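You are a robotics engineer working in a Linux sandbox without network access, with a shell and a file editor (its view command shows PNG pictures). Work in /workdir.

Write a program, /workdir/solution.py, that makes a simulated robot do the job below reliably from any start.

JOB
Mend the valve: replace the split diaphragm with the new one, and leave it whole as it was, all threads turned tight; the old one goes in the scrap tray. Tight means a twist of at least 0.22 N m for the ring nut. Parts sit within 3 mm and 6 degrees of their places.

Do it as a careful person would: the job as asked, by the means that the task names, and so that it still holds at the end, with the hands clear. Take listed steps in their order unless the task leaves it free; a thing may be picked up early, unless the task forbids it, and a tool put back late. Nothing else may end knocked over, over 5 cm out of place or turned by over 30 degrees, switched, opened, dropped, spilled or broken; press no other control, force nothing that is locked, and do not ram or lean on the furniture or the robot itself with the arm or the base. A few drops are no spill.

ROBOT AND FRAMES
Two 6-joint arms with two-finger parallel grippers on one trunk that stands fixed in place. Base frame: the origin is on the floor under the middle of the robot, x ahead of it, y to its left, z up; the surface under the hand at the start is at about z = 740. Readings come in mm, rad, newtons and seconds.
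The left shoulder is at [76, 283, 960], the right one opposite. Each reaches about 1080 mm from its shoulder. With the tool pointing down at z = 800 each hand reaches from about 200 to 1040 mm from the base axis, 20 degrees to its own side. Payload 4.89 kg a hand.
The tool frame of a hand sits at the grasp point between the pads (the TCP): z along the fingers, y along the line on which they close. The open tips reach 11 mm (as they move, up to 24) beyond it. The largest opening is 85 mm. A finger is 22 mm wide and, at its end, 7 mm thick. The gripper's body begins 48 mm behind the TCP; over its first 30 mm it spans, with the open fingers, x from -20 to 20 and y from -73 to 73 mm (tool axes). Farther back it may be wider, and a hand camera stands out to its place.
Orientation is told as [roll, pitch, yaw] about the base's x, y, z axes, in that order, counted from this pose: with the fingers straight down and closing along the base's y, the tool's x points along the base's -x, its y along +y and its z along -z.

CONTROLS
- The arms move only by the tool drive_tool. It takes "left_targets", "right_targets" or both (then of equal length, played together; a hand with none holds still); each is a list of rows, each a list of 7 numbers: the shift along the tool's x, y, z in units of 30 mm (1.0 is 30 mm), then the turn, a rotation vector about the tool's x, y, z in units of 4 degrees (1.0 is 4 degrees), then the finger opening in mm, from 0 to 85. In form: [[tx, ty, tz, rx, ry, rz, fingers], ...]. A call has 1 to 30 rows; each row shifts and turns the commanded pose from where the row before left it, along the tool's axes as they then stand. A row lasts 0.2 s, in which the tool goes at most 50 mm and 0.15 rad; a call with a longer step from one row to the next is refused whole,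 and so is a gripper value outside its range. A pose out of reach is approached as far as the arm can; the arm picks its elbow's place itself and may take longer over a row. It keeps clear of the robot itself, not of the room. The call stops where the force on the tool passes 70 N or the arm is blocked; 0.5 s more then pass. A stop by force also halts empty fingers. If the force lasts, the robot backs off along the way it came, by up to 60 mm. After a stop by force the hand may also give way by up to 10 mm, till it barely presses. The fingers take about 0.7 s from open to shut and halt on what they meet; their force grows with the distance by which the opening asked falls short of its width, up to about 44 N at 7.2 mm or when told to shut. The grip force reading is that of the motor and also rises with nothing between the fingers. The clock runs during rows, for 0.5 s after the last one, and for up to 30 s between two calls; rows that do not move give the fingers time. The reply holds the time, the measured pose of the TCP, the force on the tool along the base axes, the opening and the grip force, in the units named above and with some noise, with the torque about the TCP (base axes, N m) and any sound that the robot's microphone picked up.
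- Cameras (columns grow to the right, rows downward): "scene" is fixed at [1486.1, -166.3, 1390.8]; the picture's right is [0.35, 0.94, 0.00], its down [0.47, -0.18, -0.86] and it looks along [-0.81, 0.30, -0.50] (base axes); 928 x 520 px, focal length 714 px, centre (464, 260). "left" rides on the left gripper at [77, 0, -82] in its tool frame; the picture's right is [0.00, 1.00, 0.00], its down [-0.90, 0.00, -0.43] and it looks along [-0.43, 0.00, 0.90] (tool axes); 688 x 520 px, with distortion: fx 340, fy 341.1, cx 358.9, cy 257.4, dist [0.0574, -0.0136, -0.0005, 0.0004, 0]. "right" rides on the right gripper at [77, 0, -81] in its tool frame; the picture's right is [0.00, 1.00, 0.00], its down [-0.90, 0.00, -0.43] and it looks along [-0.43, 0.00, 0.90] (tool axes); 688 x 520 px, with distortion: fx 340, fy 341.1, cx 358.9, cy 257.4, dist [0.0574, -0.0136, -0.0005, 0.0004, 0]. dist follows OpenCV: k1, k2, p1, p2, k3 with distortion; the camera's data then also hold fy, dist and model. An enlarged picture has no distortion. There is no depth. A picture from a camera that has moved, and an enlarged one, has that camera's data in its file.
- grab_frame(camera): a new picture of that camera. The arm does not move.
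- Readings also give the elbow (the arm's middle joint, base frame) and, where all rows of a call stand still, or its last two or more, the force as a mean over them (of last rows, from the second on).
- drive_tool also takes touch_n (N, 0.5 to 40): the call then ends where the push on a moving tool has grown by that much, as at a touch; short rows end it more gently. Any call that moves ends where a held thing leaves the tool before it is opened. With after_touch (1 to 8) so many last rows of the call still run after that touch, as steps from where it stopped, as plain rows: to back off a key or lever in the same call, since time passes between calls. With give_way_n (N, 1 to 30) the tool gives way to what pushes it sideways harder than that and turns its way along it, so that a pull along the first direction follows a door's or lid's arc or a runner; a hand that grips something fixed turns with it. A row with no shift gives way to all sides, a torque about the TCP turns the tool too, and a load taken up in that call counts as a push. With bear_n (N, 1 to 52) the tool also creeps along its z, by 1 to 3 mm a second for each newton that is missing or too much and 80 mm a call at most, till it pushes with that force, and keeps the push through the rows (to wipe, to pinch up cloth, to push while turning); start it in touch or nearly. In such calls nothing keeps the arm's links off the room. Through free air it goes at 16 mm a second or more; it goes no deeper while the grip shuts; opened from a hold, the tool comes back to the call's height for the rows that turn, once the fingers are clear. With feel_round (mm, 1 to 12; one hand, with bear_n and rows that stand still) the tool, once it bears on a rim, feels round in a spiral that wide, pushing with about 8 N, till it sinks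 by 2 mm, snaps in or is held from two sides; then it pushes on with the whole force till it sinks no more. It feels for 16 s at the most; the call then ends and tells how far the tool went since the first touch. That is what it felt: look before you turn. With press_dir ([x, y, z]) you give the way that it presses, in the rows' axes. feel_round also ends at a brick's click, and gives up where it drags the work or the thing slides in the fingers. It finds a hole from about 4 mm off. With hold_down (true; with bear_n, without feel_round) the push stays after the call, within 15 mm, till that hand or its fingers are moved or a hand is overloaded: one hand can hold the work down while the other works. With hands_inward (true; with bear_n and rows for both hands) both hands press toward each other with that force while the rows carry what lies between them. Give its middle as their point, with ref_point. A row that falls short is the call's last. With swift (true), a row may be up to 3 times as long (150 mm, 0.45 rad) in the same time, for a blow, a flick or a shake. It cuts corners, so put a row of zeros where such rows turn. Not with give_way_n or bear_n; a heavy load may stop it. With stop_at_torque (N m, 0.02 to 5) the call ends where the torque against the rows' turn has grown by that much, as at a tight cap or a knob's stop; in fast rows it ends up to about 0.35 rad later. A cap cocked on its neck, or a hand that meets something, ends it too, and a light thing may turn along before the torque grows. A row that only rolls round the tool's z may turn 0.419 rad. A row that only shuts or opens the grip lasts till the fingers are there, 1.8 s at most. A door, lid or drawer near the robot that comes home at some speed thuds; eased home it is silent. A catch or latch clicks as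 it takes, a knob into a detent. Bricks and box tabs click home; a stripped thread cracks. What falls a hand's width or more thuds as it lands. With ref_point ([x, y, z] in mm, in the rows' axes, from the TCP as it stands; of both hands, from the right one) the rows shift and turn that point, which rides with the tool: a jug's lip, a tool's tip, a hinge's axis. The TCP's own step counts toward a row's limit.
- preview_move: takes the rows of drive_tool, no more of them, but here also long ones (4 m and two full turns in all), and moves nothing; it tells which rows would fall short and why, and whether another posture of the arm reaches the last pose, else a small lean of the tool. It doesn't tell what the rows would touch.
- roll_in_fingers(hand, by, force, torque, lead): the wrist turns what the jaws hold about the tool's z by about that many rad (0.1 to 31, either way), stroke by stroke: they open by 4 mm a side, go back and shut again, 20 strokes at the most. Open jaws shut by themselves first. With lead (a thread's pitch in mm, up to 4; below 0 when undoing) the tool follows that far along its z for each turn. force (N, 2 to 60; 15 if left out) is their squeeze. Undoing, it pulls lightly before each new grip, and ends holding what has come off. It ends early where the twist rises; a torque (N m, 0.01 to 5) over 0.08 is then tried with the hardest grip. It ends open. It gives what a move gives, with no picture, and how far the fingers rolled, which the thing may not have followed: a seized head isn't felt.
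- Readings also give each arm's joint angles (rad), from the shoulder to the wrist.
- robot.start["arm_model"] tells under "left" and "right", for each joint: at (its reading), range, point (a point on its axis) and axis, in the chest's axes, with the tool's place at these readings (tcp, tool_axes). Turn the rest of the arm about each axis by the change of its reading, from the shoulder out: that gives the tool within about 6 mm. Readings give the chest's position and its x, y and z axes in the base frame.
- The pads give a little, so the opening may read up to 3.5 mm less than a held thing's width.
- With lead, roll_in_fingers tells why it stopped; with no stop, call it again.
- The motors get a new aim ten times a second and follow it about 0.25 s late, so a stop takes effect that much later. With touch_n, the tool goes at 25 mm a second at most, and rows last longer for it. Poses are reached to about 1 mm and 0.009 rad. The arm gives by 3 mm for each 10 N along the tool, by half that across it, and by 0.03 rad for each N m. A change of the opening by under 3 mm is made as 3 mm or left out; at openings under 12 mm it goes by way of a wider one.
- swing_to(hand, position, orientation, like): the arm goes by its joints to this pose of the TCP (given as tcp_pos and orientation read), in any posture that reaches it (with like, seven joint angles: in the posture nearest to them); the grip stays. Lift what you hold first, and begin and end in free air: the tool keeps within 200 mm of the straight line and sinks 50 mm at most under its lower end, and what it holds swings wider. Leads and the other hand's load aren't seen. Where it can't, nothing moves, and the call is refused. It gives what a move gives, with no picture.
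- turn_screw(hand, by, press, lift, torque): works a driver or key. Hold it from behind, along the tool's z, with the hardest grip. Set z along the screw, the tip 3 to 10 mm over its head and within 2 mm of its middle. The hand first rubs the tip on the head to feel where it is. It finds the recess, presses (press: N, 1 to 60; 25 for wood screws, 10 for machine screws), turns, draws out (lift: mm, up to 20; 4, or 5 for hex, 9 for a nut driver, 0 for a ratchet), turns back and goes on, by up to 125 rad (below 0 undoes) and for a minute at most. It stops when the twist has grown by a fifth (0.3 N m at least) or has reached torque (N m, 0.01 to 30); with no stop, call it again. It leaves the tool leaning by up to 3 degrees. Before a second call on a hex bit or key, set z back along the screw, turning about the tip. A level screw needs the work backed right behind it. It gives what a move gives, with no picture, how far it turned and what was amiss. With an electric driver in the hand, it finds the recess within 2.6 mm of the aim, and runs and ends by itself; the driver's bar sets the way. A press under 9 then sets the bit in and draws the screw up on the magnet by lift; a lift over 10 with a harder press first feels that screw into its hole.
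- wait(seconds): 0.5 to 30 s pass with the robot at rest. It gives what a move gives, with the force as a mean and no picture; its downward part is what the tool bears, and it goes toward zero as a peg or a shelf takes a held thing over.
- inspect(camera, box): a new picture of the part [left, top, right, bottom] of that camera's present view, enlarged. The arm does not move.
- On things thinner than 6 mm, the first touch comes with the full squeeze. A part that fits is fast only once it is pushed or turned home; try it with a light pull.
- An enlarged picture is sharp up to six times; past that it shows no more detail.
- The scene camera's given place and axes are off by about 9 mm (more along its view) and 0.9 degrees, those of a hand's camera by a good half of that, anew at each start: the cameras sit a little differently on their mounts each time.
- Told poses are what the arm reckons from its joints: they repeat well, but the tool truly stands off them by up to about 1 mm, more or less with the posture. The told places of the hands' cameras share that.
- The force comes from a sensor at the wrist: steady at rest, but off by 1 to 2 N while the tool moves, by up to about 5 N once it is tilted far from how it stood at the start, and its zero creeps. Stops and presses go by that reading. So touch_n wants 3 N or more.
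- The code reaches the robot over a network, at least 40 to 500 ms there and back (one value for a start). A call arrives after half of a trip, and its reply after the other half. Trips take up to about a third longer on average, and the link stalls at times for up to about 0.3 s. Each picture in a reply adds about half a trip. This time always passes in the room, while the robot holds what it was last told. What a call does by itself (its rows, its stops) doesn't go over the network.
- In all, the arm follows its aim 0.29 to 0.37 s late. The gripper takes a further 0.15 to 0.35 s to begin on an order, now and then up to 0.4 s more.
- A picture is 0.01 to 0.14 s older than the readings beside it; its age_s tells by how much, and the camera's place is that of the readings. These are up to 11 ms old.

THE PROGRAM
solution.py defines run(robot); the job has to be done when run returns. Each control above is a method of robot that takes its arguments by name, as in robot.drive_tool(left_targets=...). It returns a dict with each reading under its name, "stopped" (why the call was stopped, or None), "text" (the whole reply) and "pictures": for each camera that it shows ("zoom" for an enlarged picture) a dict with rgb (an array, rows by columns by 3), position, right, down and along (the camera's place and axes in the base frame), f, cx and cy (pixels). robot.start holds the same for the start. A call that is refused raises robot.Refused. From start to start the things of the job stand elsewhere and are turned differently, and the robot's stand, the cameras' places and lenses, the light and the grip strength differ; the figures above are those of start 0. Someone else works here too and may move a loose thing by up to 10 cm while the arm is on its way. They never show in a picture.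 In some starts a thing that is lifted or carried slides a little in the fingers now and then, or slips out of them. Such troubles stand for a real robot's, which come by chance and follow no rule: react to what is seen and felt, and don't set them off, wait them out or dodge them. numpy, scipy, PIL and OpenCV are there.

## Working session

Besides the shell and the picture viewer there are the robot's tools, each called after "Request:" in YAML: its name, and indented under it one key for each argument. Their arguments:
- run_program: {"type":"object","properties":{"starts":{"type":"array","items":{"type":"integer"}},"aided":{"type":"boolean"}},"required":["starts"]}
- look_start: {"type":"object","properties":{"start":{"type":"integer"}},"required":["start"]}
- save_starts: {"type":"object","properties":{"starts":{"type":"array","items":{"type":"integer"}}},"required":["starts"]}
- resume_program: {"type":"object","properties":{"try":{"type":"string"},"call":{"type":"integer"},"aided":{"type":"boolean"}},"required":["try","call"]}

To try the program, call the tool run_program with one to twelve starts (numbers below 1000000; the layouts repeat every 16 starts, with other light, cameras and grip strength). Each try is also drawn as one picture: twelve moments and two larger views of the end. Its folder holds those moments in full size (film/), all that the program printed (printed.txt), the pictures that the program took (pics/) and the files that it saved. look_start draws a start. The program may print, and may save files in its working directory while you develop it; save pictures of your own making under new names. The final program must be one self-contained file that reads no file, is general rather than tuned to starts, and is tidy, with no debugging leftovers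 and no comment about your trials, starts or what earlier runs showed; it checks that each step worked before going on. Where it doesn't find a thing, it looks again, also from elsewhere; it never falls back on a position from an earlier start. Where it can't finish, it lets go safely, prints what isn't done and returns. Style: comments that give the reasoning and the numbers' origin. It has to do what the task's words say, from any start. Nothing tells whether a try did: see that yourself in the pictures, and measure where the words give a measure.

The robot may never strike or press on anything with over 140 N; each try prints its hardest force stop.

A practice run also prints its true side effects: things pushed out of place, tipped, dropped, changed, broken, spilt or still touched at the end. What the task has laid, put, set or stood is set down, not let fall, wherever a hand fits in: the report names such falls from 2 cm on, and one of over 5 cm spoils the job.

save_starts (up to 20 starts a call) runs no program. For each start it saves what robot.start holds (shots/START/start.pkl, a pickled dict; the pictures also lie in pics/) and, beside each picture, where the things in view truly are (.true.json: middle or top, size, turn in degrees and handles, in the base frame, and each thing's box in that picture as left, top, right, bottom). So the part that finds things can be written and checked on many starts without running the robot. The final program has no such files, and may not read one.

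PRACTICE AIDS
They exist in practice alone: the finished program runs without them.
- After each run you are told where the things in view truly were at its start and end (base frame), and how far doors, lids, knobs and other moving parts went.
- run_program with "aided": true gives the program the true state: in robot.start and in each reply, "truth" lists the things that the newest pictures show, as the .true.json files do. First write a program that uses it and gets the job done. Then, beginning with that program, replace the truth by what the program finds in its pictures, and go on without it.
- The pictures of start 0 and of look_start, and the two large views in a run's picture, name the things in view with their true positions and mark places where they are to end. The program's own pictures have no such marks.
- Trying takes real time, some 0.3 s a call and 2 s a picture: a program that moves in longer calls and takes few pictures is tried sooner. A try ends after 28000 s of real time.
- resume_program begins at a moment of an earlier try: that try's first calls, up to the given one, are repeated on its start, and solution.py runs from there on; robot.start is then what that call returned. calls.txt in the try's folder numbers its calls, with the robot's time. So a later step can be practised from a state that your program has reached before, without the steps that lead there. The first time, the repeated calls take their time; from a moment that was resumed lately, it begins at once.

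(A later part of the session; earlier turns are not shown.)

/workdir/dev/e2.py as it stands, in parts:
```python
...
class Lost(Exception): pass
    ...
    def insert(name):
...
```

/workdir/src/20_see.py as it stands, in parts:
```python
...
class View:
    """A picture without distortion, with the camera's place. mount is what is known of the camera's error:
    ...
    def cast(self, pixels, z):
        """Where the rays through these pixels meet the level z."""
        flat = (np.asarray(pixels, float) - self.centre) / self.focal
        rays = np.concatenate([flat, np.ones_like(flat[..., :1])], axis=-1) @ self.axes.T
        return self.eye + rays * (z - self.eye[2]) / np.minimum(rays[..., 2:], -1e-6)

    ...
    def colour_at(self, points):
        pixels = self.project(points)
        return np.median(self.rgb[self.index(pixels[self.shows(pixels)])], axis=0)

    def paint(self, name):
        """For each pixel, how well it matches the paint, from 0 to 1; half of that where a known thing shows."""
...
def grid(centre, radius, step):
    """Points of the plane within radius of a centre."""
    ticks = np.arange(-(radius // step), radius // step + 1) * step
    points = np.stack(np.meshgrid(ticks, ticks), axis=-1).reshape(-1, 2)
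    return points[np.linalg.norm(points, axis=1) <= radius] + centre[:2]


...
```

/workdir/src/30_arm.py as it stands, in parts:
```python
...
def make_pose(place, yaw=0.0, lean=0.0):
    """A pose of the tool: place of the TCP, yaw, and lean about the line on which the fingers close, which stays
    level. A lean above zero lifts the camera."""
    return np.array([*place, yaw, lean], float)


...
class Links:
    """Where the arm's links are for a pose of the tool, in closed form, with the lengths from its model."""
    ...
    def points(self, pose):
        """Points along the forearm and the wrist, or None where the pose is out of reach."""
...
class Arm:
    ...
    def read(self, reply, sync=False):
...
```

```bash
cd /workdir; cat runs/014_start11/log.txt | cut -c1-260; cat runs/014_start11/printed.txt
```

```text
#1 t=3 cpu=0 g 
    #18 drive_tool t=44 p=[900.3, 131.4, 878.4] F=[0.0, -0.3, 1.1] w=0.0 stopped in row 16 (left hand): the force on the tool changed by as muc []
    #19 drive_tool t=45 p=[900.3, 131.5, 878.4] F=[0.0, 0.1, 1.5] w=0.0 stopped in row 4 (left hand): the force on the tool changed by as much []
   valve [900.5 130.6 739.3] yaw 0.0  truth [900.0, 130.0, 848.0] t0 mount [2.4 2.3 4.1] [-0.  -0.  -0.3] 
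   leaflet None 3.711731930924129 [([794.0, 409.0, 873.0], 4.0)] tray [615.1 153.6 739.3] -26.0 [([608.0, 153.0, 751.0], -27.0)]
#21 t=47 cpu=6 find new diaphragm
   #31 examine [798.7  -4.3 751.3] [800.6  -4.5 752. ] t0 sup=0.72 col=0.90 sc=263  truth [800.0, -6.0, 754.0] t0
#31 t=71 cpu=11 clear_away cap
   along n=2 d=[ 0.2 -0.2 -0.4] t0.7 sup=0.73 col=0.87
   hold [900.5 130.6 847.3] t0 truth [900.0, 130.0, 848.0] t0 yaw=0 lean=0 off=[-0.2 -0.8 -0.1] w=28.1
    #45 drive_tool t=103 p=[900.8, 130.6, 873.4] F=[-0.4, -0.9, 0.0] w=28.1  ['heard: pop']
    #50 drive_tool t=118 p=[900.2, 220.5, 764.5] F=[-0.1, -0.1, 0.7] w=28.1 stopped in row 20 (left hand): the force on the tool changed by as muc []
    #51 drive_tool t=119 p=[900.2, 220.6, 764.5] F=[-0.5, -0.1, 1.1] w=28.1 stopped in row 3 (left hand): the force on the tool changed by as much []
   let go [900.3 220.5 746. ] t0 truth [900.0, 221.0, 747.0] t0 lean=-0
   along n=1 d=[0.2 1.7 0.5] t0.4 sup=0.88 col=0.78
#56 t=127 cpu=13 clear_away coil
   along n=2 d=[-0.  -0.3 -0.8] t0.4 sup=0.85 col=0.88
   hold [900.5 130.6 822.3] t0 truth [900.0, 130.0, 823.0] t0 yaw=0 lean=0 off=[ 0.3 -0.5  0.6] w=37.4
    #75 drive_tool t=168 p=[862.1, 30.0, 770.7] F=[-0.4, 1.2, 1.4] w=37.4 stopped in row 18 (left hand): the force on the tool changed by as muc []
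    #76 drive_tool t=169 p=[862.1, 29.4, 770.6] F=[-0.3, 2.0, 0.8] w=37.4 stopped in row 4 (left hand): the force on the tool changed by as much []
   let go [861.7  29.4 757.3] t0 truth [861.0, 29.0, 758.0] t0 lean=0
   along n=1 d=[ 0.2  0.5 -1. ] t0.3 sup=0.84 col=0.91
#81 t=176 cpu=15 clear_away ring nut
   along n=2 d=[ 0.   0.1 -0.7] t0.7 sup=0.78 col=0.85
   hold [900.5 130.6 794.1] t0 truth [900.0, 130.0, 795.0] t0 yaw=0 lean=0 off=[-0.3 -0.6  0.3] w=52.9
    #95 roll_in_fingers t=268 p=[899.7, 129.9, 811.6] F=[-0.5, 0.5, 1.0] w=65.9  ['fingers rolled: -11.886']
    #96 roll_in_fingers t=315 p=[900.1, 130.1, 820.3] F=[0.5, -0.3, -0.6] w=53.3 it has come off its thread and is still held ['fingers rolled: -9.425']
    #102 drive_tool t=331 p=[770.0, 129.7, 763.7] F=[1.0, 0.3, 0.7] w=53.3 stopped in row 17 (left hand): the force on the tool changed by as muc []
    #103 drive_tool t=332 p=[770.0, 129.6, 763.7] F=[-0.3, 0.1, 0.0] w=53.3 stopped in row 3 (left hand): the force on the tool changed by as much []
   let go [769.8 129.7 750.5] t1 truth [770.0, 129.0, 750.0] t1 lean=0
   along n=1 d=[0.6 0.3 0.2] t0.5 sup=0.76 col=0.91
#109 t=344 cpu=17 clear_away guide tube
   along n=2 d=[-0.   0.2  0. ] t0.1 sup=0.80 col=0.78
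   hold [900.5 130.6 820.2] t0 truth [900.0, 130.0, 821.0] t0 yaw=0 lean=0 off=[ 0.8 -0.1  1.3] w=20.7
    #128 drive_tool t=390 p=[831.8, 229.8, 780.5] F=[0.3, 0.8, 1.2] w=20.7 stopped in row 19 (left hand): the force on the tool changed by as muc []
    #129 drive_tool t=391 p=[831.7, 229.8, 780.5] F=[0.0, 0.7, 1.3] w=20.7 stopped in row 3 (left hand): the force on the tool changed by as much []
   let go [830.8 229.8 768. ] t0 truth [831.0, 229.0, 769.0] t0 lean=0
   along n=1 d=[0.  0.7 0.2] t0.3 sup=0.72 col=0.81
#134 t=398 cpu=18 clear_away plunger
   along n=2 d=[ 0.1 -0.  -0.4] t0.1 sup=0.85 col=0.84
   hold [900.5 130.6 820.8] t0 truth [900.0, 130.0, 822.0] t1 yaw=0 lean=0 off=[0.2 0.  0. ] w=14.1
    #152 drive_tool t=439 p=[790.6, 60.4, 767.1] F=[-0.2, 0.4, 0.8] w=14.1 stopped in row 20 (left hand): the force on the tool changed by as muc []
    #153 drive_tool t=440 p=[790.6, 60.3, 767.1] F=[-0.2, -0.2, 0.3] w=14.1 stopped in row 3 (left hand): the force on the tool changed by as much []
   let go [790.4  60.2 752.8] t0 truth [790.0, 60.0, 754.0] t0 lean=0
   along n=1 d=[ 0.4  0.4 -1.4] t0.7 sup=0.65 col=0.72
#158 t=448 cpu=19 clear_away split diaphragm
   along n=2 d=[-0.1 -0.  -0.6] t0.8 sup=0.68 col=0.67
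   hold [900.5 130.6 800.8] t0 truth [900.0, 130.0, 802.0] t1 yaw=0 lean=0 off=[-0.4  0.4  0.1] w=11.5
    #178 drive_tool t=492 p=[614.0, 152.6, 779.5] F=[0.4, 0.0, -0.4] w=11.1 stopped in row 19 (left hand): the force on the tool changed by as muc []
    #179 drive_tool t=493 p=[614.3, 152.9, 779.4] F=[0.9, -0.4, 0.1] w=11.1 stopped in row 3 (left hand): the force on the tool changed by as much []
   let go [614.8 152.9 757. ] t0 truth [615.0, 152.0, 758.0] t1 lean=0
   along n=1 d=[-0.1  0.2  0.3] t0.1 sup=0.76 col=0.76
#184 t=501 cpu=21 fit new diaphragm
   along n=2 d=[-0.1 -0.   0.4] t0.2 sup=0.74 col=0.87
   hold [800.5  -4.5 752.4] t0 truth [800.0, -5.0, 754.0] t2 yaw=0 lean=0 off=[-0.6  0.4  0.9] w=11.5
    #204 drive_tool t=546 p=[900.1, 131.4, 823.8] F=[0.5, 0.9, 2.1] w=11.5 stopped in row 19 (left hand): the force on the tool changed by as muc []
    #205 drive_tool t=548 p=[900.1, 131.2, 823.8] F=[0.7, 0.5, 2.5] w=11.5 stopped in row 5 (left hand): the force on the tool changed by as much []
   let go [900.9 131.2 800.7] t0 truth [900.0, 131.0, 802.0] t2 lean=-0
   along n=2 d=[ 0.2  0.7 -1. ] t0.8 sup=0.67 col=0.72
#212 t=560 cpu=23 fit plunger
   along n=2 d=[-0.2  0.   0.6] t0.1 sup=0.71 col=0.70
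   hold [790.5  60.7 752.5] t0 truth [790.0, 60.0, 754.0] t0 yaw=0 lean=0 off=[-0.2 -0.2 -0.1] w=14.1
    #227 drive_tool t=589 p=[790.2, 60.4, 845.6] F=[-0.4, 0.2, -0.7] w=0.0 stopped in row 6 (left hand): the held thing left the tool; the comman []
   #227 SETBACK it slipped out of the fingers at [790.2  60.4 845.6] stopped in row 6 (left hand): the held thing left the tool; the commanded pose i astray=True
#229 t=594 cpu=24 find plunger
   #239 examine [781.4  45.3 751.3] [781.1  43.7 746. ] t89 sup=0.45 col=0.71 sc=49  truth [781.0, 43.0, 747.0] t90
   #245 examine [790.2  60.4 845.6] [781.1  43.7 745.8] t89 sup=0.47 col=0.72 sc=56  truth [781.0, 43.0, 747.0] t90
   along n=3 d=[ 0.3  0.5 -0.8] t1.3 sup=0.20 col=0.33
   #251 examine [900.5 130.6 739.3] [900.8 131.  820. ] t1 sup=0.20 col=0.33 sc=-19  truth [781.0, 43.0, 747.0] t90
   #257 examine [845.5  88.6 739.3] [848.9 119.7 780.7] t71 sup=0.29 col=0.15 sc=-1  truth [781.0, 43.0, 747.0] t90
   #263 examine [845.5 172.6 739.3] [838.4 159.  747.8] t92 sup=0.27 col=0.44 sc=-7  truth [781.0, 43.0, 747.0] t90
   #269 examine [900.5  88.6 739.3] [897.7 100.5 754.7] t43 sup=0.15 col=0.46 sc=-25  truth [781.0, 43.0, 747.0] t90
   #275 examine [900.5 172.6 739.3] [866.9 152.9 787.3] t48 sup=0.16 col=0.32 sc=-24  truth [781.0, 43.0, 747.0] t90
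   #281 examine [955.5  88.6 739.3] [956.7 103.3 748. ] t91 sup=0.28 col=0.37 sc=-2  truth [781.0, 43.0, 747.0] t90
   #287 examine [955.5 172.6 739.3] [939.3 145.7 775.8] t80 sup=0.23 col=0.44 sc=-13  truth [781.0, 43.0, 747.0] t90
   #293 examine [586.4 165.  739.3] [611.  168.4 775.4] t53 sup=0.24 col=0.02 sc=-6  truth [781.0, 43.0, 747.0] t90
   #299 examine [630.9 142.1 739.3] [619.8 165.1 775. ] t53 sup=0.23 col=0.01 sc=-6  truth [781.0, 43.0, 747.0] t90
   #310 examine [ 680.7 -245.4  751.3] [ 690.8 -262.   746.8] t90 sup=0.10 col=0.33 sc=-37  truth [781.0, 43.0, 747.0] t90
   #316 examine [610.9 294.9 751.3] [605.9 309.1 755.3] t84 sup=0.20 col=0.69 sc=-31  truth [781.0, 43.0, 747.0] t90
   #325 examine [886.3 269.2 751.3] [879.9 286.2 753.9] t12 sup=0.23 col=0.01 sc=-7  truth [781.0, 43.0, 747.0] t90
   #331 examine [706.2 306.7 751.3] [670.6 318.6 769.5] t22 sup=0.20 col=0.33 sc=-18  truth [781.0, 43.0, 747.0] t90
   #342 examine [903.7 268.9 751.3] [883.  280.  754.8] t17 sup=0.21 col=0.01 sc=-9  truth [781.0, 43.0, 747.0] t90
   #348 examine [642.  302.7 751.3] [673.7 317.  764.7] t19 sup=0.18 col=0.35 sc=-21  truth [781.0, 43.0, 747.0] t90
   #357 examine [750.  313.  751.3] [786.1 330.2 779.5] t24 sup=0.28 col=0.44 sc=-5  truth [781.0, 43.0, 747.0] t90
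   #366 examine [ 490.4 -245.3  751.3] [ 507.2 -261.8  747. ] t90 sup=0.11 col=0.33 sc=-38  truth [781.0, 43.0, 747.0] t90
    #367 drive_tool t=996 p=[761.7, 426.1, 1032.4] F=[-0.8, 0.6, 0.8] w=85.1 stopped in row 29 (left hand): the arm was blocked (forearm on somethi []
   #367 SETBACK the hand was stopped on its way at [ 761.7  426.1 1032.4] stopped in row 29 (left hand): the arm was blocked (forearm on something outside astray=True
#368 t=997 cpu=103 find plunger
   #377 examine [781.4  45.1 751.3] [781.   43.6 745.6] t89 sup=0.46 col=0.72 sc=53  truth [781.0, 43.0, 747.0] t90
   #383 examine [900.6 281.  751.3] [874.8 281.  754.4] t17 sup=0.25 col=0.01 sc=-5  truth [781.0, 43.0, 747.0] t90
   #389 examine [790.2  60.4 845.6] [780.8  43.9 745.9] t90 sup=0.46 col=0.74 sc=52  truth [781.0, 43.0, 747.0] t90
   along n=3 d=[ 0.4  0.5 -0.5] t1.4 sup=0.21 col=0.33
   #395 examine [900.5 130.6 739.3] [900.8 131.  820.3] t1 sup=0.21 col=0.33 sc=-16  truth [781.0, 43.0, 747.0] t90
   #401 examine [845.5  88.6 739.3] [838.3 103.1 746.5] t90 sup=0.28 col=0.41 sc=-5  truth [781.0, 43.0, 747.0] t90
   #407 examine [845.5 172.6 739.3] [838.4 158.6 747.5] t90 sup=0.30 col=0.42 sc=-1  truth [781.0, 43.0, 747.0] t90
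   #413 examine [900.5  88.6 739.3] [902.3 100.5 754.2] t151 sup=0.18 col=0.43 sc=-23  truth [781.0, 43.0, 747.0] t90
   #419 examine [900.5 172.6 739.3] [866.8 152.8 787.2] t49 sup=0.16 col=0.31 sc=-24  truth [781.0, 43.0, 747.0] t90
   #425 examine [955.5  88.6 739.3] [947.3 108.4 756.4] t52 sup=0.27 col=0.45 sc=-3  truth [781.0, 43.0, 747.0] t90
   #431 examine [955.5 172.6 739.3] [939.8 146.3 775.5] t99 sup=0.22 col=0.45 sc=-15  truth [781.0, 43.0, 747.0] t90
   #437 examine [586.4 165.  739.3] [609.8 168.  774.5] t124 sup=0.23 col=0.01 sc=-8  truth [781.0, 43.0, 747.0] t90
   #443 examine [630.9 142.1 739.3] [619.7 165.  774.6] t53 sup=0.22 col=0.01 sc=-7  truth [781.0, 43.0, 747.0] t90
   #453 examine [ 684.3 -245.1  751.3] [ 698.8 -259.9  751.9] t58 sup=0.05 col=0.35 sc=-51  truth [781.0, 43.0, 747.0] t90
   #462 examine [704.8 306.7 751.3] [674.  323.2 779.5] t11 sup=0.21 col=0.34 sc=-16  truth [781.0, 43.0, 747.0] t90
   #468 examine [887.3 268.7 751.3] [881.1 281.3 755.6] t23 sup=0.22 col=0.01 sc=-7  truth [781.0, 43.0, 747.0] t90
   #479 examine [642.7 302.8 751.3] [667.1 312.1 761.2] t48 sup=0.22 col=0.29 sc=-15  truth [781.0, 43.0, 747.0] t90
   #489 examine [751.  313.1 751.3] [782.5 329.1 785.9] t16 sup=0.27 col=0.45 sc=-7  truth [781.0, 43.0, 747.0] t90
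   #498 examine [ 491.5 -245.3  751.3] [ 508.3 -262.   746.9] t90 sup=0.11 col=0.33 sc=-36  truth [781.0, 43.0, 747.0] t90
    #500 drive_tool t=1376 p=[759.6, 437.5, 1030.0] F=[-0.6, 1.2, 1.0] w=85.1 stopped in row 2 (left hand): the arm was blocked (forearm on somethin []
   #500 SETBACK the hand was stopped on its way at [ 759.6  437.5 1030. ] stopped in row 2 (left hand): the arm was blocked (forearm on something outside) astray=True
#501 t=1377 cpu=176 find plunger
   #510 examine [781.3  45.  751.3] [781.1  43.8 745.9] t89 sup=0.46 col=0.70 sc=55  truth [781.0, 43.0, 747.0] t90
   #516 examine [900.1 281.5 751.3] [874.9 280.9 754.6] t18 sup=0.24 col=0.01 sc=-6  truth [781.0, 43.0, 747.0] t90
   #522 examine [790.2  60.4 845.6] [781.   43.6 745.6] t89 sup=0.47 col=0.74 sc=57  truth [781.0, 43.0, 747.0] t90
   along n=3 d=[ 0.3  0.6 -0.5] t1.3 sup=0.23 col=0.33
   #528 examine [900.5 130.6 739.3] [900.7 131.1 820.3] t1 sup=0.23 col=0.33 sc=-14  truth [781.0, 43.0, 747.0] t90
   #534 examine [845.5  88.6 739.3] [848.6 119.6 780.8] t72 sup=0.28 col=0.14 sc=-3  truth [781.0, 43.0, 747.0] t90
   #540 examine [845.5 172.6 739.3] [838.4 158.8 747.6] t91 sup=0.27 col=0.44 sc=-6  truth [781.0, 43.0, 747.0] t90
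   #546 examine [900.5  88.6 739.3] [897.3 100.3 754.6] t44 sup=0.12 col=0.46 sc=-31  truth [781.0, 43.0, 747.0] t90
   #552 examine [900.5 172.6 739.3] [918.7 165.7 748.4] t90 sup=0.16 col=0.40 sc=-26  truth [781.0, 43.0, 747.0] t90
   #558 examine [955.5  88.6 739.3] [954.6 107.5 749.3] t90 sup=0.22 col=0.45 sc=-7  truth [781.0, 43.0, 747.0] t90
   #564 examine [955.5 172.6 739.3] [939.3 146.9 776.3] t92 sup=0.20 col=0.45 sc=-18  truth [781.0, 43.0, 747.0] t90
   #571 examine [586.4 165.  739.3] [609.8 167.6 774.2] t124 sup=0.23 col=0.01 sc=-8  truth [781.0, 43.0, 747.0] t90
   #577 examine [630.9 142.1 739.3] [616.4 159.2 783.6] t126 sup=0.24 col=0.01 sc=-6  truth [781.0, 43.0, 747.0] t90
   #588 examine [ 682.7 -245.9  751.3] [ 701.6 -262.2  746.5] t90 sup=0.10 col=0.35 sc=-39  truth [781.0, 43.0, 747.0] t90
   #594 examine [608.3 294.4 751.3] [604.3 306.8 745.7] t96 sup=0.22 col=0.77 sc=-24  truth [781.0, 43.0, 747.0] t90
   #603 examine [885.9 269.5 751.3] [886.6 271.  747.9] t96 sup=0.24 col=0.01 sc=-5  truth [781.0, 43.0, 747.0] t90
   #609 examine [700.5 306.5 751.3] [672.3 316.7 763.1] t43 sup=0.22 col=0.40 sc=-17  truth [781.0, 43.0, 747.0] t90
   #620 examine [644.6 302.9 751.3] [665.4 312.7 765.1] t67 sup=0.23 col=0.36 sc=-15  truth [781.0, 43.0, 747.0] t90
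   #630 examine [752.1 313.2 751.3] [781.9 329.8 779.3] t38 sup=0.26 col=0.45 sc=-9  truth [781.0, 43.0, 747.0] t90
   #639 examine [ 492.9 -245.7  751.3] [ 512.  -262.   747.2] t90 sup=0.10 col=0.34 sc=-38  truth [781.0, 43.0, 747.0] t90
    #640 drive_tool t=1782 p=[759.8, 436.6, 1032.6] F=[-1.0, 1.0, 0.5] w=85.1 stopped in row 29 (left hand): the arm was blocked (forearm on somethi []
   #640 SETBACK the hand was stopped on its way at [ 759.8  436.6 1032.6] stopped in row 29 (left hand): the arm was blocked (forearm on something outside astray=True
#641 t=1783 cpu=256 find plunger
   #650 examine [781.5  44.8 751.3] [780.9  43.7 745.9] t89 sup=0.46 col=0.71 sc=53  truth [781.0, 43.0, 747.0] t90
   #656 examine [894.8 282.2 751.3] [875.1 279.5 756.2] t21 sup=0.21 col=0.02 sc=-9  truth [781.0, 43.0, 747.0] t90
   #662 examine [790.2  60.4 845.6] [781.   43.7 745.9] t89 sup=0.48 col=0.72 sc=58  truth [781.0, 43.0, 747.0] t90
#662 t=1838 cpu=267 check new diaphragm
   along n=2 d=[ 0.1  0.6 -1.2] t0.6 sup=0.67 col=0.72
#666 t=1850 cpu=267 fit plunger
   along n=2 d=[ 0.2 -0.3 -0.8] t89.1 sup=0.60 col=0.68
   hold [781.2  43.4 745. ] t89 truth [781.0, 42.0, 747.0] t90 yaw=60 lean=-45 off=[ 0.2  0.1 -0.3] w=13.7
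    #683 drive_tool t=1891 p=[785.0, 49.4, 767.1] F=[-0.5, -0.6, 1.1] w=13.7 stopped in row 19 (left hand): the force on the tool changed by as muc []
    #684 drive_tool t=1892 p=[785.1, 49.5, 767.1] F=[-0.1, 0.3, 1.1] w=13.7 stopped in row 3 (left hand): the force on the tool changed by as much []
   let go [774.9  31.8 753.1] t0 truth [775.0, 32.0, 754.0] t3 lean=44
   along n=1 d=[ 0.1  0.3 -0.2] t0.4 sup=0.69 col=0.72
#689 t=1901 cpu=269 fit plunger
   along n=2 d=[ 0.3  0.2 -0.4] t0.2 sup=0.68 col=0.70
   hold [775.3  32.3 752.8] t0 truth [775.0, 32.0, 754.0] t0 yaw=0 lean=0 off=[0.1 0.3 0.1] w=14.1
    #707 drive_tool t=1943 p=[900.6, 130.7, 834.4] F=[-1.7, 0.6, 4.1] w=14.1 stopped in row 20 (left hand): the force on the tool changed by as muc []
    #708 drive_tool t=1945 p=[900.8, 130.5, 834.2] F=[-0.9, 0.9, 4.2] w=14.1 stopped in row 6 (left hand): the force on the tool changed by as much []
   let go [900.8 130.5 819.9] t1 truth [900.0, 130.0, 821.0] t0 lean=-0
   along n=2 d=[ 0.3  0.4 -0.5] t0.1 sup=0.82 col=0.81
#715 t=1956 cpu=270 fit guide tube
   along n=2 d=[ 0.  -0.1  3.1] t0.2 sup=0.01 col=0.02
   #719 NOT confirmed guide tube  truth [881.0, 268.0, 769.0] t0
   #728 examine [882.2 269.5 751.3] [881.7 269.2 768.1] t0 sup=0.71 col=0.67 sc=311  truth [881.0, 268.0, 769.0] t0
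   hold [881.7 269.2 768.1] t0 truth [882.0, 268.0, 769.0] t0 yaw=-90 lean=40 off=[ 0.1  1.4 -0.7] w=20.4
    #741 drive_tool t=2028 p=[762.6, 31.2, 774.8] F=[-0.6, 0.1, 1.0] w=20.4 stopped in row 19 (left hand): the force on the tool changed by as muc []
    #742 drive_tool t=2029 p=[762.4, 31.2, 774.7] F=[-1.2, 0.3, 1.6] w=20.4 stopped in row 3 (left hand): the force on the tool changed by as much []
   let go [762.4  20.3 768.3] t0 truth [762.0, 19.0, 769.0] t0 lean=40
   along n=1 d=[0.5 0.1 0.4] t0.4 sup=0.81 col=0.77
#747 t=2039 cpu=284 fit guide tube
   along n=2 d=[ 0.3 -0.  -1. ] t0.1 sup=0.79 col=0.79
   hold [763.2  20.4 767.7] t0 truth [763.0, 20.0, 769.0] t0 yaw=0 lean=0 off=[0.4 0.  1.6] w=20.7
    #768 drive_tool t=2090 p=[900.8, 130.6, 832.4] F=[-1.0, 0.5, 1.6] w=20.7 stopped in row 6 (left hand): the force on the tool changed by as much []
    #769 drive_tool t=2091 p=[900.8, 130.6, 832.4] F=[-0.5, 0.6, 2.0] w=20.7 stopped in row 5 (left hand): the force on the tool changed by as much []
   let go [900.4 130.7 819.7] t0 truth [900.0, 130.0, 821.0] t0 lean=-0
   along n=2 d=[ 0.2  0.8 -0.3] t0.2 sup=0.76 col=0.77
#776 t=2104 cpu=286 fit ring nut
   along n=2 d=[ 0.1  0.  -0.5] t0.3 sup=0.73 col=0.90
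   hold [770.5 130.  748.5] t0 truth [770.0, 129.0, 750.0] t0 yaw=0 lean=0 off=[ 0.3 -0.2  0.1] w=52.9
    #797 drive_tool t=2152 p=[900.5, 130.0, 813.2] F=[-3.0, -2.7, 1.2] w=52.9 stopped in row 11 (left hand): the force on the tool changed by as muc []
    #798 drive_tool t=2154 p=[900.5, 130.0, 813.2] F=[-2.6, -1.6, 1.4] w=52.9 stopped in row 5 (left hand): the force on the tool changed by as much []
   let go [900.2 130.  800.3] t0 truth [900.0, 130.0, 801.0] t0 lean=0
   along n=2 d=[ 0.   0.1 -0.9] t0.0 sup=0.71 col=0.91
#805 t=2166 cpu=287 tighten ring nut
   hold [900.5 130.6 800.3] t0 truth [900.0, 130.0, 801.0] t0 yaw=0 lean=0 off=[-0.2 -0.5  0.8] w=52.9
    #814 roll_in_fingers t=2251 p=[899.8, 129.9, 808.6] F=[-1.0, 0.9, 0.5] w=65.5  ['fingers rolled: 18.5']
    #815 roll_in_fingers t=2274 p=[899.9, 130.0, 808.9] F=[-0.9, 1.0, -0.5] w=65.9 the twist at the wrist rose to the torque asked for ['fingers rolled: 0.489']
   along n=2 d=[-0.  0. -1.] t0.2 sup=0.75 col=0.84
#822 t=2287 cpu=289 fit coil
   along n=2 d=[-0.  -0.   0.1] t0.2 sup=0.83 col=0.90
   hold [861.9  29.8 756.5] t0 truth [861.0, 29.0, 758.0] t0 yaw=0 lean=0 off=[ 0.2 -0.4  0.1] w=37.4
    #842 drive_tool t=2333 p=[901.4, 131.0, 834.2] F=[-0.9, -0.1, 1.4] w=37.4 stopped in row 7 (left hand): the force on the tool changed by as much []
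    #843 drive_tool t=2335 p=[900.9, 130.7, 834.1] F=[-0.4, 0.2, 0.1] w=37.4 stopped in row 5 (left hand): the force on the tool changed by as much []
   let go [900.7 130.7 821.4] t0 truth [900.0, 130.0, 823.0] t0 lean=-0
   along n=2 d=[-0.   0.4 -1.2] t0.2 sup=0.86 col=0.87
#850 t=2348 cpu=291 fit cap
   along n=2 d=[ 0.3 -0.5 -1.2] t0.7 sup=0.73 col=0.86
   hold [900.8 221.6 745.7] t0 truth [901.0, 221.0, 747.0] t0 yaw=-30 lean=0 off=[-0.3 -0.6 -0. ] w=28.1
    #865 drive_tool t=2382 p=[900.8, 221.0, 869.5] F=[-1.3, 0.2, 0.3] w=0.0 stopped in row 7 (left hand): the held thing left the tool; the comman []
   #865 SETBACK it slipped out of the fingers at [900.8 221.  869.5] stopped in row 7 (left hand): the held thing left the tool; the commanded pose i astray=True
#867 t=2387 cpu=292 find cap
   #877 examine [914.5 218.5 751.3] [912.  219.1 752.9] t90 sup=0.71 col=0.91 sc=186  truth [912.0, 218.0, 754.0] t90
#877 t=2410 cpu=297 check coil
   along n=2 d=[ 0.1  0.5 -1.1] t0.2 sup=0.84 col=0.87
#881 t=2427 cpu=298 fit cap
   along n=2 d=[-0.  -0.1 -0. ] t90.0 sup=0.71 col=0.91
   #887 SETBACK there is no room to take hold of the cap at [912.4 218.9 805.7]  astray=False
#888 t=2440 cpu=301 fit cap
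   along n=2 d=[-0.1 -0.   0.1] t90.0 sup=0.75 col=0.92
   #894 SETBACK there is no room to take hold of the cap at [912.  218.8 805.1]  astray=False
#895 t=2452 cpu=303 fit cap
   along n=2 d=[-0.   0.1 -0.1] t90.2 sup=0.71 col=0.92
   #901 SETBACK there is no room to take hold of the cap at [911.8 218.9 806.5]  astray=False
#902 t=2464 cpu=306 fit cap
   along n=2 d=[ 0.1 -0.2 -0.3] t90.0 sup=0.71 col=0.91
   #908 SETBACK there is no room to take hold of the cap at [912.4 219.3 805.7]  astray=False
end 910 calls, cpu 308.887241573
Setback: plunger: it slipped out of the fingers.
Setback: the hand was stopped on its way.
Setback: the hand was stopped on its way.
Setback: the hand was stopped on its way.
Setback: cap: it slipped out of the fingers.
Setback: there is no room to take hold of the cap.
Setback: there is no room to take hold of the cap.
Setback: there is no room to take hold of the cap.
Setback: there is no room to take hold of the cap.
Not done: the cap isn't on the valve.
```

View /workdir/runs/014_start11/film.png

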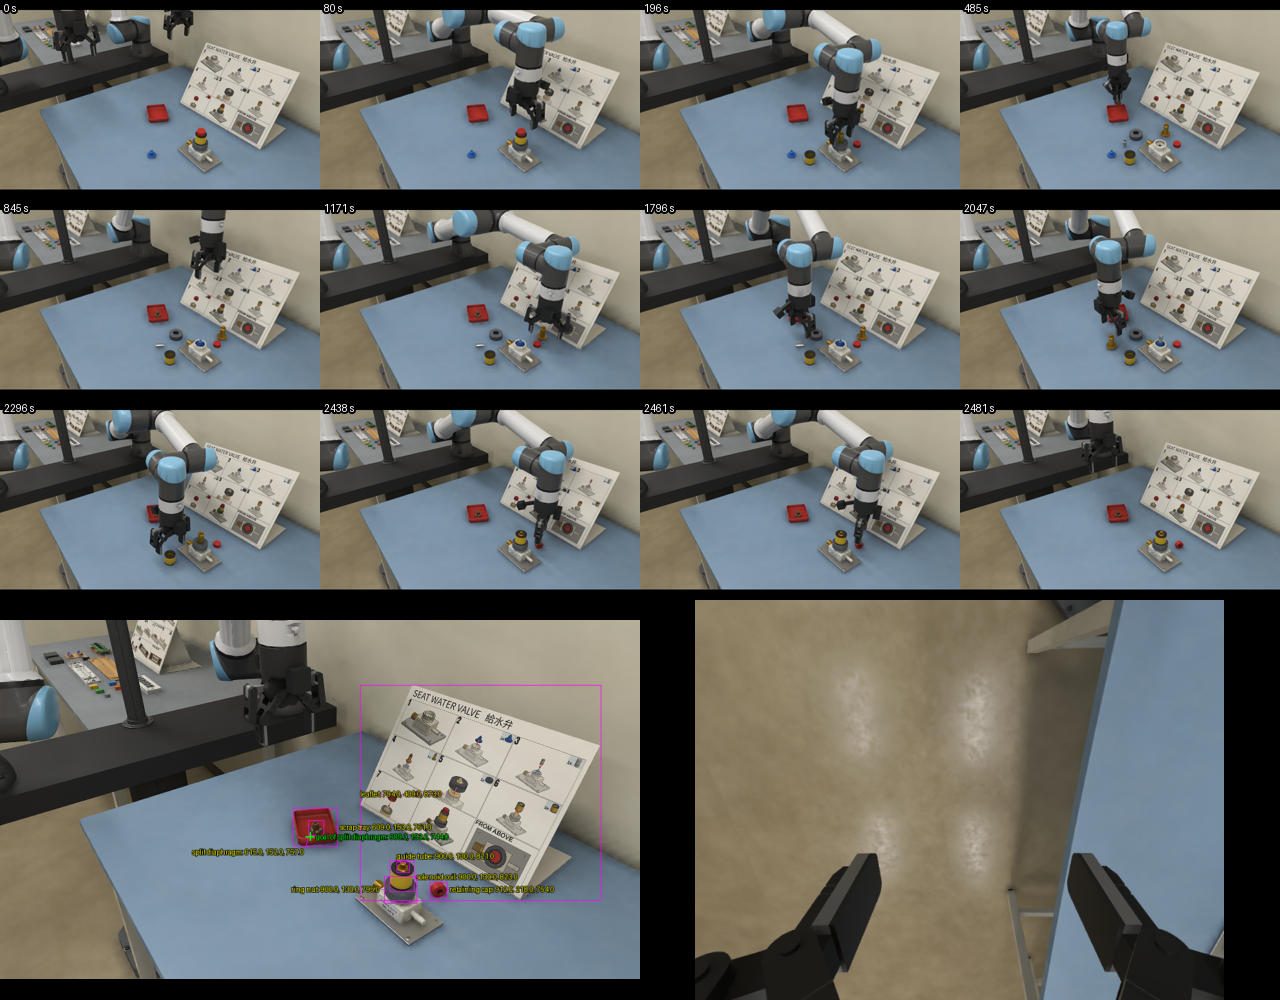

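```bash
cd /workdir; cat dev/t_common.py; ls shots shots/11 shots/11/pics; grep -n "blocked" runs/014_start11/calls.txt | cut -c1-600 | head; ls runs/014_start11/pics | head -20; ls runs/014_start11/pics | wc -l
```

```text
import sys,glob,pickle,numpy as np,cv2
np.set_printoptions(precision=2,suppress=True,linewidth=200)
for f in sorted(glob.glob('/workdir/src/*.py')): exec(compile(open(f).read(),f,'exec'))
def tget(tr,name):
    for t in tr:
        if t['name']==name and 'centre' in t: return t
def montage(ims,out,cols,sc=1):
    ims=[cv2.resize(i,None,fx=sc,fy=sc,interpolation=cv2.INTER_AREA) if sc!=1 else i for i in ims]
    H=max(i.shape[0] for i in ims); W=max(i.shape[1] for i in ims)
    M=np.zeros((-(-len(ims)//cols)*H,cols*W,3),np.uint8)
    for k,i in enumerate(ims): M[k//cols*H:k//cols*H+i.shape[0],k%cols*W:k%cols*W+i.shape[1]]=i
    cv2.imwrite(out,M[:,:,::-1])
def overlay(view,bodies,others=(),col=(0,255,0),im=None,spacing=1.0):
    im=view.rgb.copy() if im is None else im
    for b in bodies:
        P,T=b.outline(view.eye,spacing); ok=in_sight(P,view.eye,[*bodies,*others]); uv=view.project(P[ok])
        for u,v in uv[view.shows(uv)]: cv2.circle(im,(int(round(u*16)),int(round(v*16))),14,col,-1,cv2.LINE_AA,4)
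    return im
shots:
0
1
10
11
12
13
14
15
2
3
4
5
6
7
8
9

shots/11:
pics
start.pkl

shots/11/pics:
000_left.json
000_left.png
000_left.true.json
000_right.json
000_right.png
000_right.true.json
000_scene.json
000_scene.png
000_scene.true.json
000_left.json
000_left.png
000_right.json
000_right.png
000_scene.json
000_scene.png
002_scene.json
002_scene.png
005_left.json
005_left.png
007_zoom.json
007_zoom.png
010_zoom.json
010_zoom.png
014_zoom.json
014_zoom.png
017_zoom.json
017_zoom.png
019_zoom.json
019_zoom.png
644
```

View /workdir/start0/pics/000_scene.png

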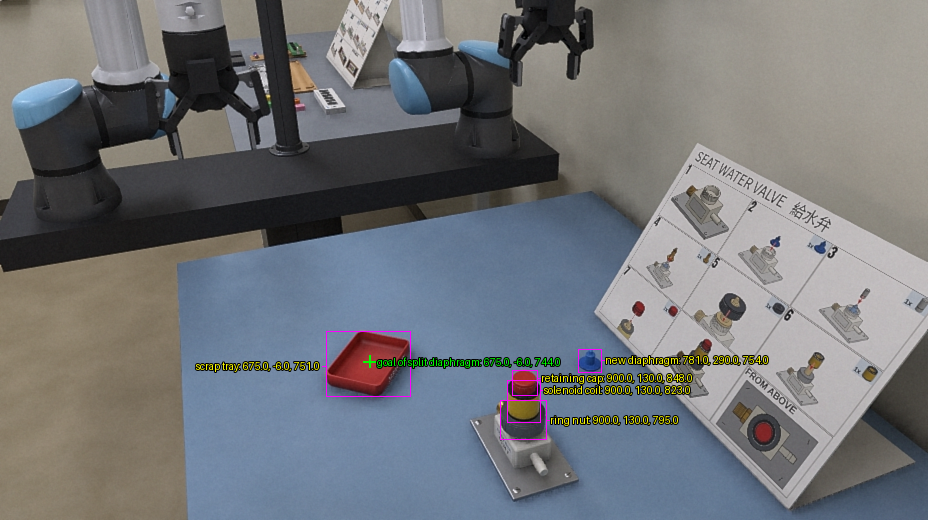

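```bash
cd /workdir; cat > dev/t_table.py <<'E'
exec(open('/workdir/dev/t_common.py').read())
for n in range(16):
    s=pickle.load(open(f'shots/{n}/start.pkl','rb'))
    v=View(s['pictures']['scene'],np.zeros(6))
    c=np.array([700,80,740.]); P=grid(c,200,10); v.table_colour=v.colour_at(np.insert(P,2,740,axis=1))
    mask = cv2.morphologyEx(np.uint8(v.paint("table") > 0.4), cv2.MORPH_OPEN, np.ones((7, 7)))
    patch = max(cv2.findContours(mask, cv2.RETR_EXTERNAL, cv2.CHAIN_APPROX_SIMPLE)[0], key=cv2.contourArea)
    o=cv2.convexHull(np.float32(v.cast(patch[:, 0], 740)[:, :2]))
    o=cv2.approxPolyDP(o,15,True)[:,0]
    L=Links(s,'left')
    import json
    tr=json.load(open(f'shots/{n}/pics/000_scene.true.json'))
    tr=tr if isinstance(tr,list) else tr.get('things',tr)
    d={t['name']:(t.get('centre'),t.get('yaw')) for t in tr if 'centre' in t}
    print(n,np.round(o).astype(int).tolist(),L.shoulder,d.get('leaflet'),d.get('retaining cap'),d.get('new diaphragm'),d.get('scrap tray'))
print(L.upper,L.fore,L.aside,L.wrist,L.tool,L.roll_range)
p=make_pose((761.7,426.1,1032.4)); print(L.points(p)[[0,7,15,23,31,39,47]])
E
python dev/t_table.py; sed -n 360,370p runs/014_start11/calls.txt | cut -c1-400
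```

```text
0 [[273, 582], [275, -256], [867, -264], [1103, 366], [451, 586]] [ 60.1 420.1 960. ] None ([900.0, 130.0, 848.0], 0.0) ([781.0, 290.0, 754.0], -101.0) ([675.0, -6.0, 751.0], 141.0)
1 [[275, 552], [260, -249], [939, -255], [1090, 508], [991, 588]] [ 60.  419.8 960. ] ([778.0, 407.0, 873.0], 3.0) ([900.0, 130.0, 848.0], 0.0) ([774.0, 30.0, 754.0], 36.0) ([671.0, 138.0, 751.0], -31.0)
2 [[264, 588], [263, -256], [963, -257], [1097, 243]] [ 59.9 420.  960.1] ([905.0, 321.0, 873.0], 5.0) ([900.0, 130.0, 848.0], 0.0) ([788.0, 167.0, 754.0], -152.0) ([689.0, 69.0, 751.0], 24.0)
3 [[169, 672], [160, -204], [660, -212], [1120, 409], [976, 657]] [ 59.9 420.1 960. ] ([728.0, 418.0, 873.0], -2.0) ([850.0, 180.0, 848.0], 0.0) ([643.0, 191.0, 754.0], 145.0) ([550.0, 74.0, 751.0], -35.0)
4 [[238, 544], [230, -184], [1012, -193], [1098, 580], [1015, 642], [877, 641]] [ 60.  420.  959.7] ([808.0, 430.0, 873.0], 13.0) ([850.0, 180.0, 848.0], 0.0) ([988.0, 112.0, 754.0], -112.0) ([743.0, 61.0, 751.0], -105.0)
5 [[198, -272], [955, -278], [1452, 542], [1433, 575], [218, 588], [192, 164]] [ 60.  419.9 960.1] ([916.0, 437.0, 873.0], 5.0) ([900.0, 130.0, 848.0], 0.0) ([787.0, 41.0, 754.0], -38.0) ([646.0, 101.0, 751.0], 106.0)
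6 [[272, 518], [257, -263], [869, -267], [1129, 540], [1097, 569]] [ 60. 420. 960.] ([797.0, 386.0, 873.0], 21.0) ([900.0, 130.0, 848.0], 0.0) ([689.0, 137.0, 754.0], 13.0) ([679.0, 9.0, 751.0], 106.0)
7 [[207, 575], [208, -275], [837, -275], [1058, 278]] [ 60.1 420.1 960.1] None ([850.0, 130.0, 848.0], 0.0) ([736.0, 102.0, 754.0], 10.0) ([605.0, -26.0, 751.0], 9.0)
8 [[204, 591], [188, -250], [1015, -263], [1357, 462], [1265, 585]] [ 60.  420.  960.2] ([881.0, 328.0, 873.0], 7.0) ([850.0, 130.0, 848.0], 0.0) ([750.0, 50.0, 754.0], 28.0) ([573.0, -41.0, 751.0], 27.0)
9 [[227, 626], [227, -209], [906, -209], [1101, 367], [508, 632]] [ 59.7 420.1 959.9] ([878.0, 406.0, 873.0], 17.0) ([850.0, 180.0, 848.0], 0.0) ([649.0, 71.0, 754.0], -127.0) None
10 [[297, 583], [264, -246], [896, -264], [1249, 434], [1138, 578]] [ 60.1 420.1 959.9] ([924.0, 341.0, 873.0], 12.0) ([900.0, 130.0, 848.0], 0.0) ([741.0, 137.0, 754.0], 143.0) ([757.0, 22.0, 751.0], 16.0)
11 [[234, -233], [775, -244], [1206, 352], [1082, 615], [231, 625]] [ 60.  420.1 960.1] ([794.0, 409.0, 873.0], 4.0) ([900.0, 130.0, 848.0], 0.0) ([800.0, -6.0, 754.0], -92.0) ([608.0, 153.0, 751.0], -27.0)
12 [[206, -243], [969, -258], [1401, 423], [1300, 594], [217, 597], [198, 286]] [ 60.2 420.  960. ] ([860.0, 320.0, 873.0], 1.0) ([850.0, 130.0, 848.0], 0.0) ([636.0, 52.0, 754.0], 122.0) ([748.0, -14.0, 751.0], 31.0)
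13 [[281, -179], [965, -178], [1326, 528], [1224, 666], [816, 657], [282, 565]] [ 60.  420.1 960.2] ([760.0, 403.0, 873.0], 5.0) ([900.0, 230.0, 848.0], 0.0) ([935.0, 167.0, 754.0], 136.0) None
14 [[283, -253], [626, -266], [1269, 324], [1204, 571], [311, 562]] [ 60.  419.9 960.1] None ([900.0, 130.0, 848.0], 0.0) ([805.0, 49.0, 754.0], 159.0) ([663.0, 60.0, 751.0], 114.0)
15 [[223, 602], [215, -223], [901, -218], [1175, 343], [437, 604]] [ 60.  420.  959.9] None ([850.0, 180.0, 848.0], 0.0) ([741.0, 90.0, 754.0], -31.0) ([601.0, 69.0, 751.0], -109.0)
425.04174248704237 391.9824322918046 134.02701999999996 100.05033705738786 241.99012348556667 3.05433
[[ 257.32  460.18 1334.21]
 [ 636.92  537.47 1274.39]
 [ 632.93  557.07 1274.39]
 [ 663.66  406.14 1274.39]
 [ 761.7   426.1  1274.39]
 [ 761.7   426.1  1289.39]
 [ 761.7   426.1  1214.39]]
360 972.1 s drive_tool
361 972.2 s inspect
362 976.9 s drive_tool
363 977.0 s inspect
364 983.7 s drive_tool
365 984.8 s drive_tool
366 984.9 s inspect
367 995.6 s drive_tool
368 996.9 s drive_tool
369 1001.8 s drive_tool
370 1001.9 s grab_frame
```

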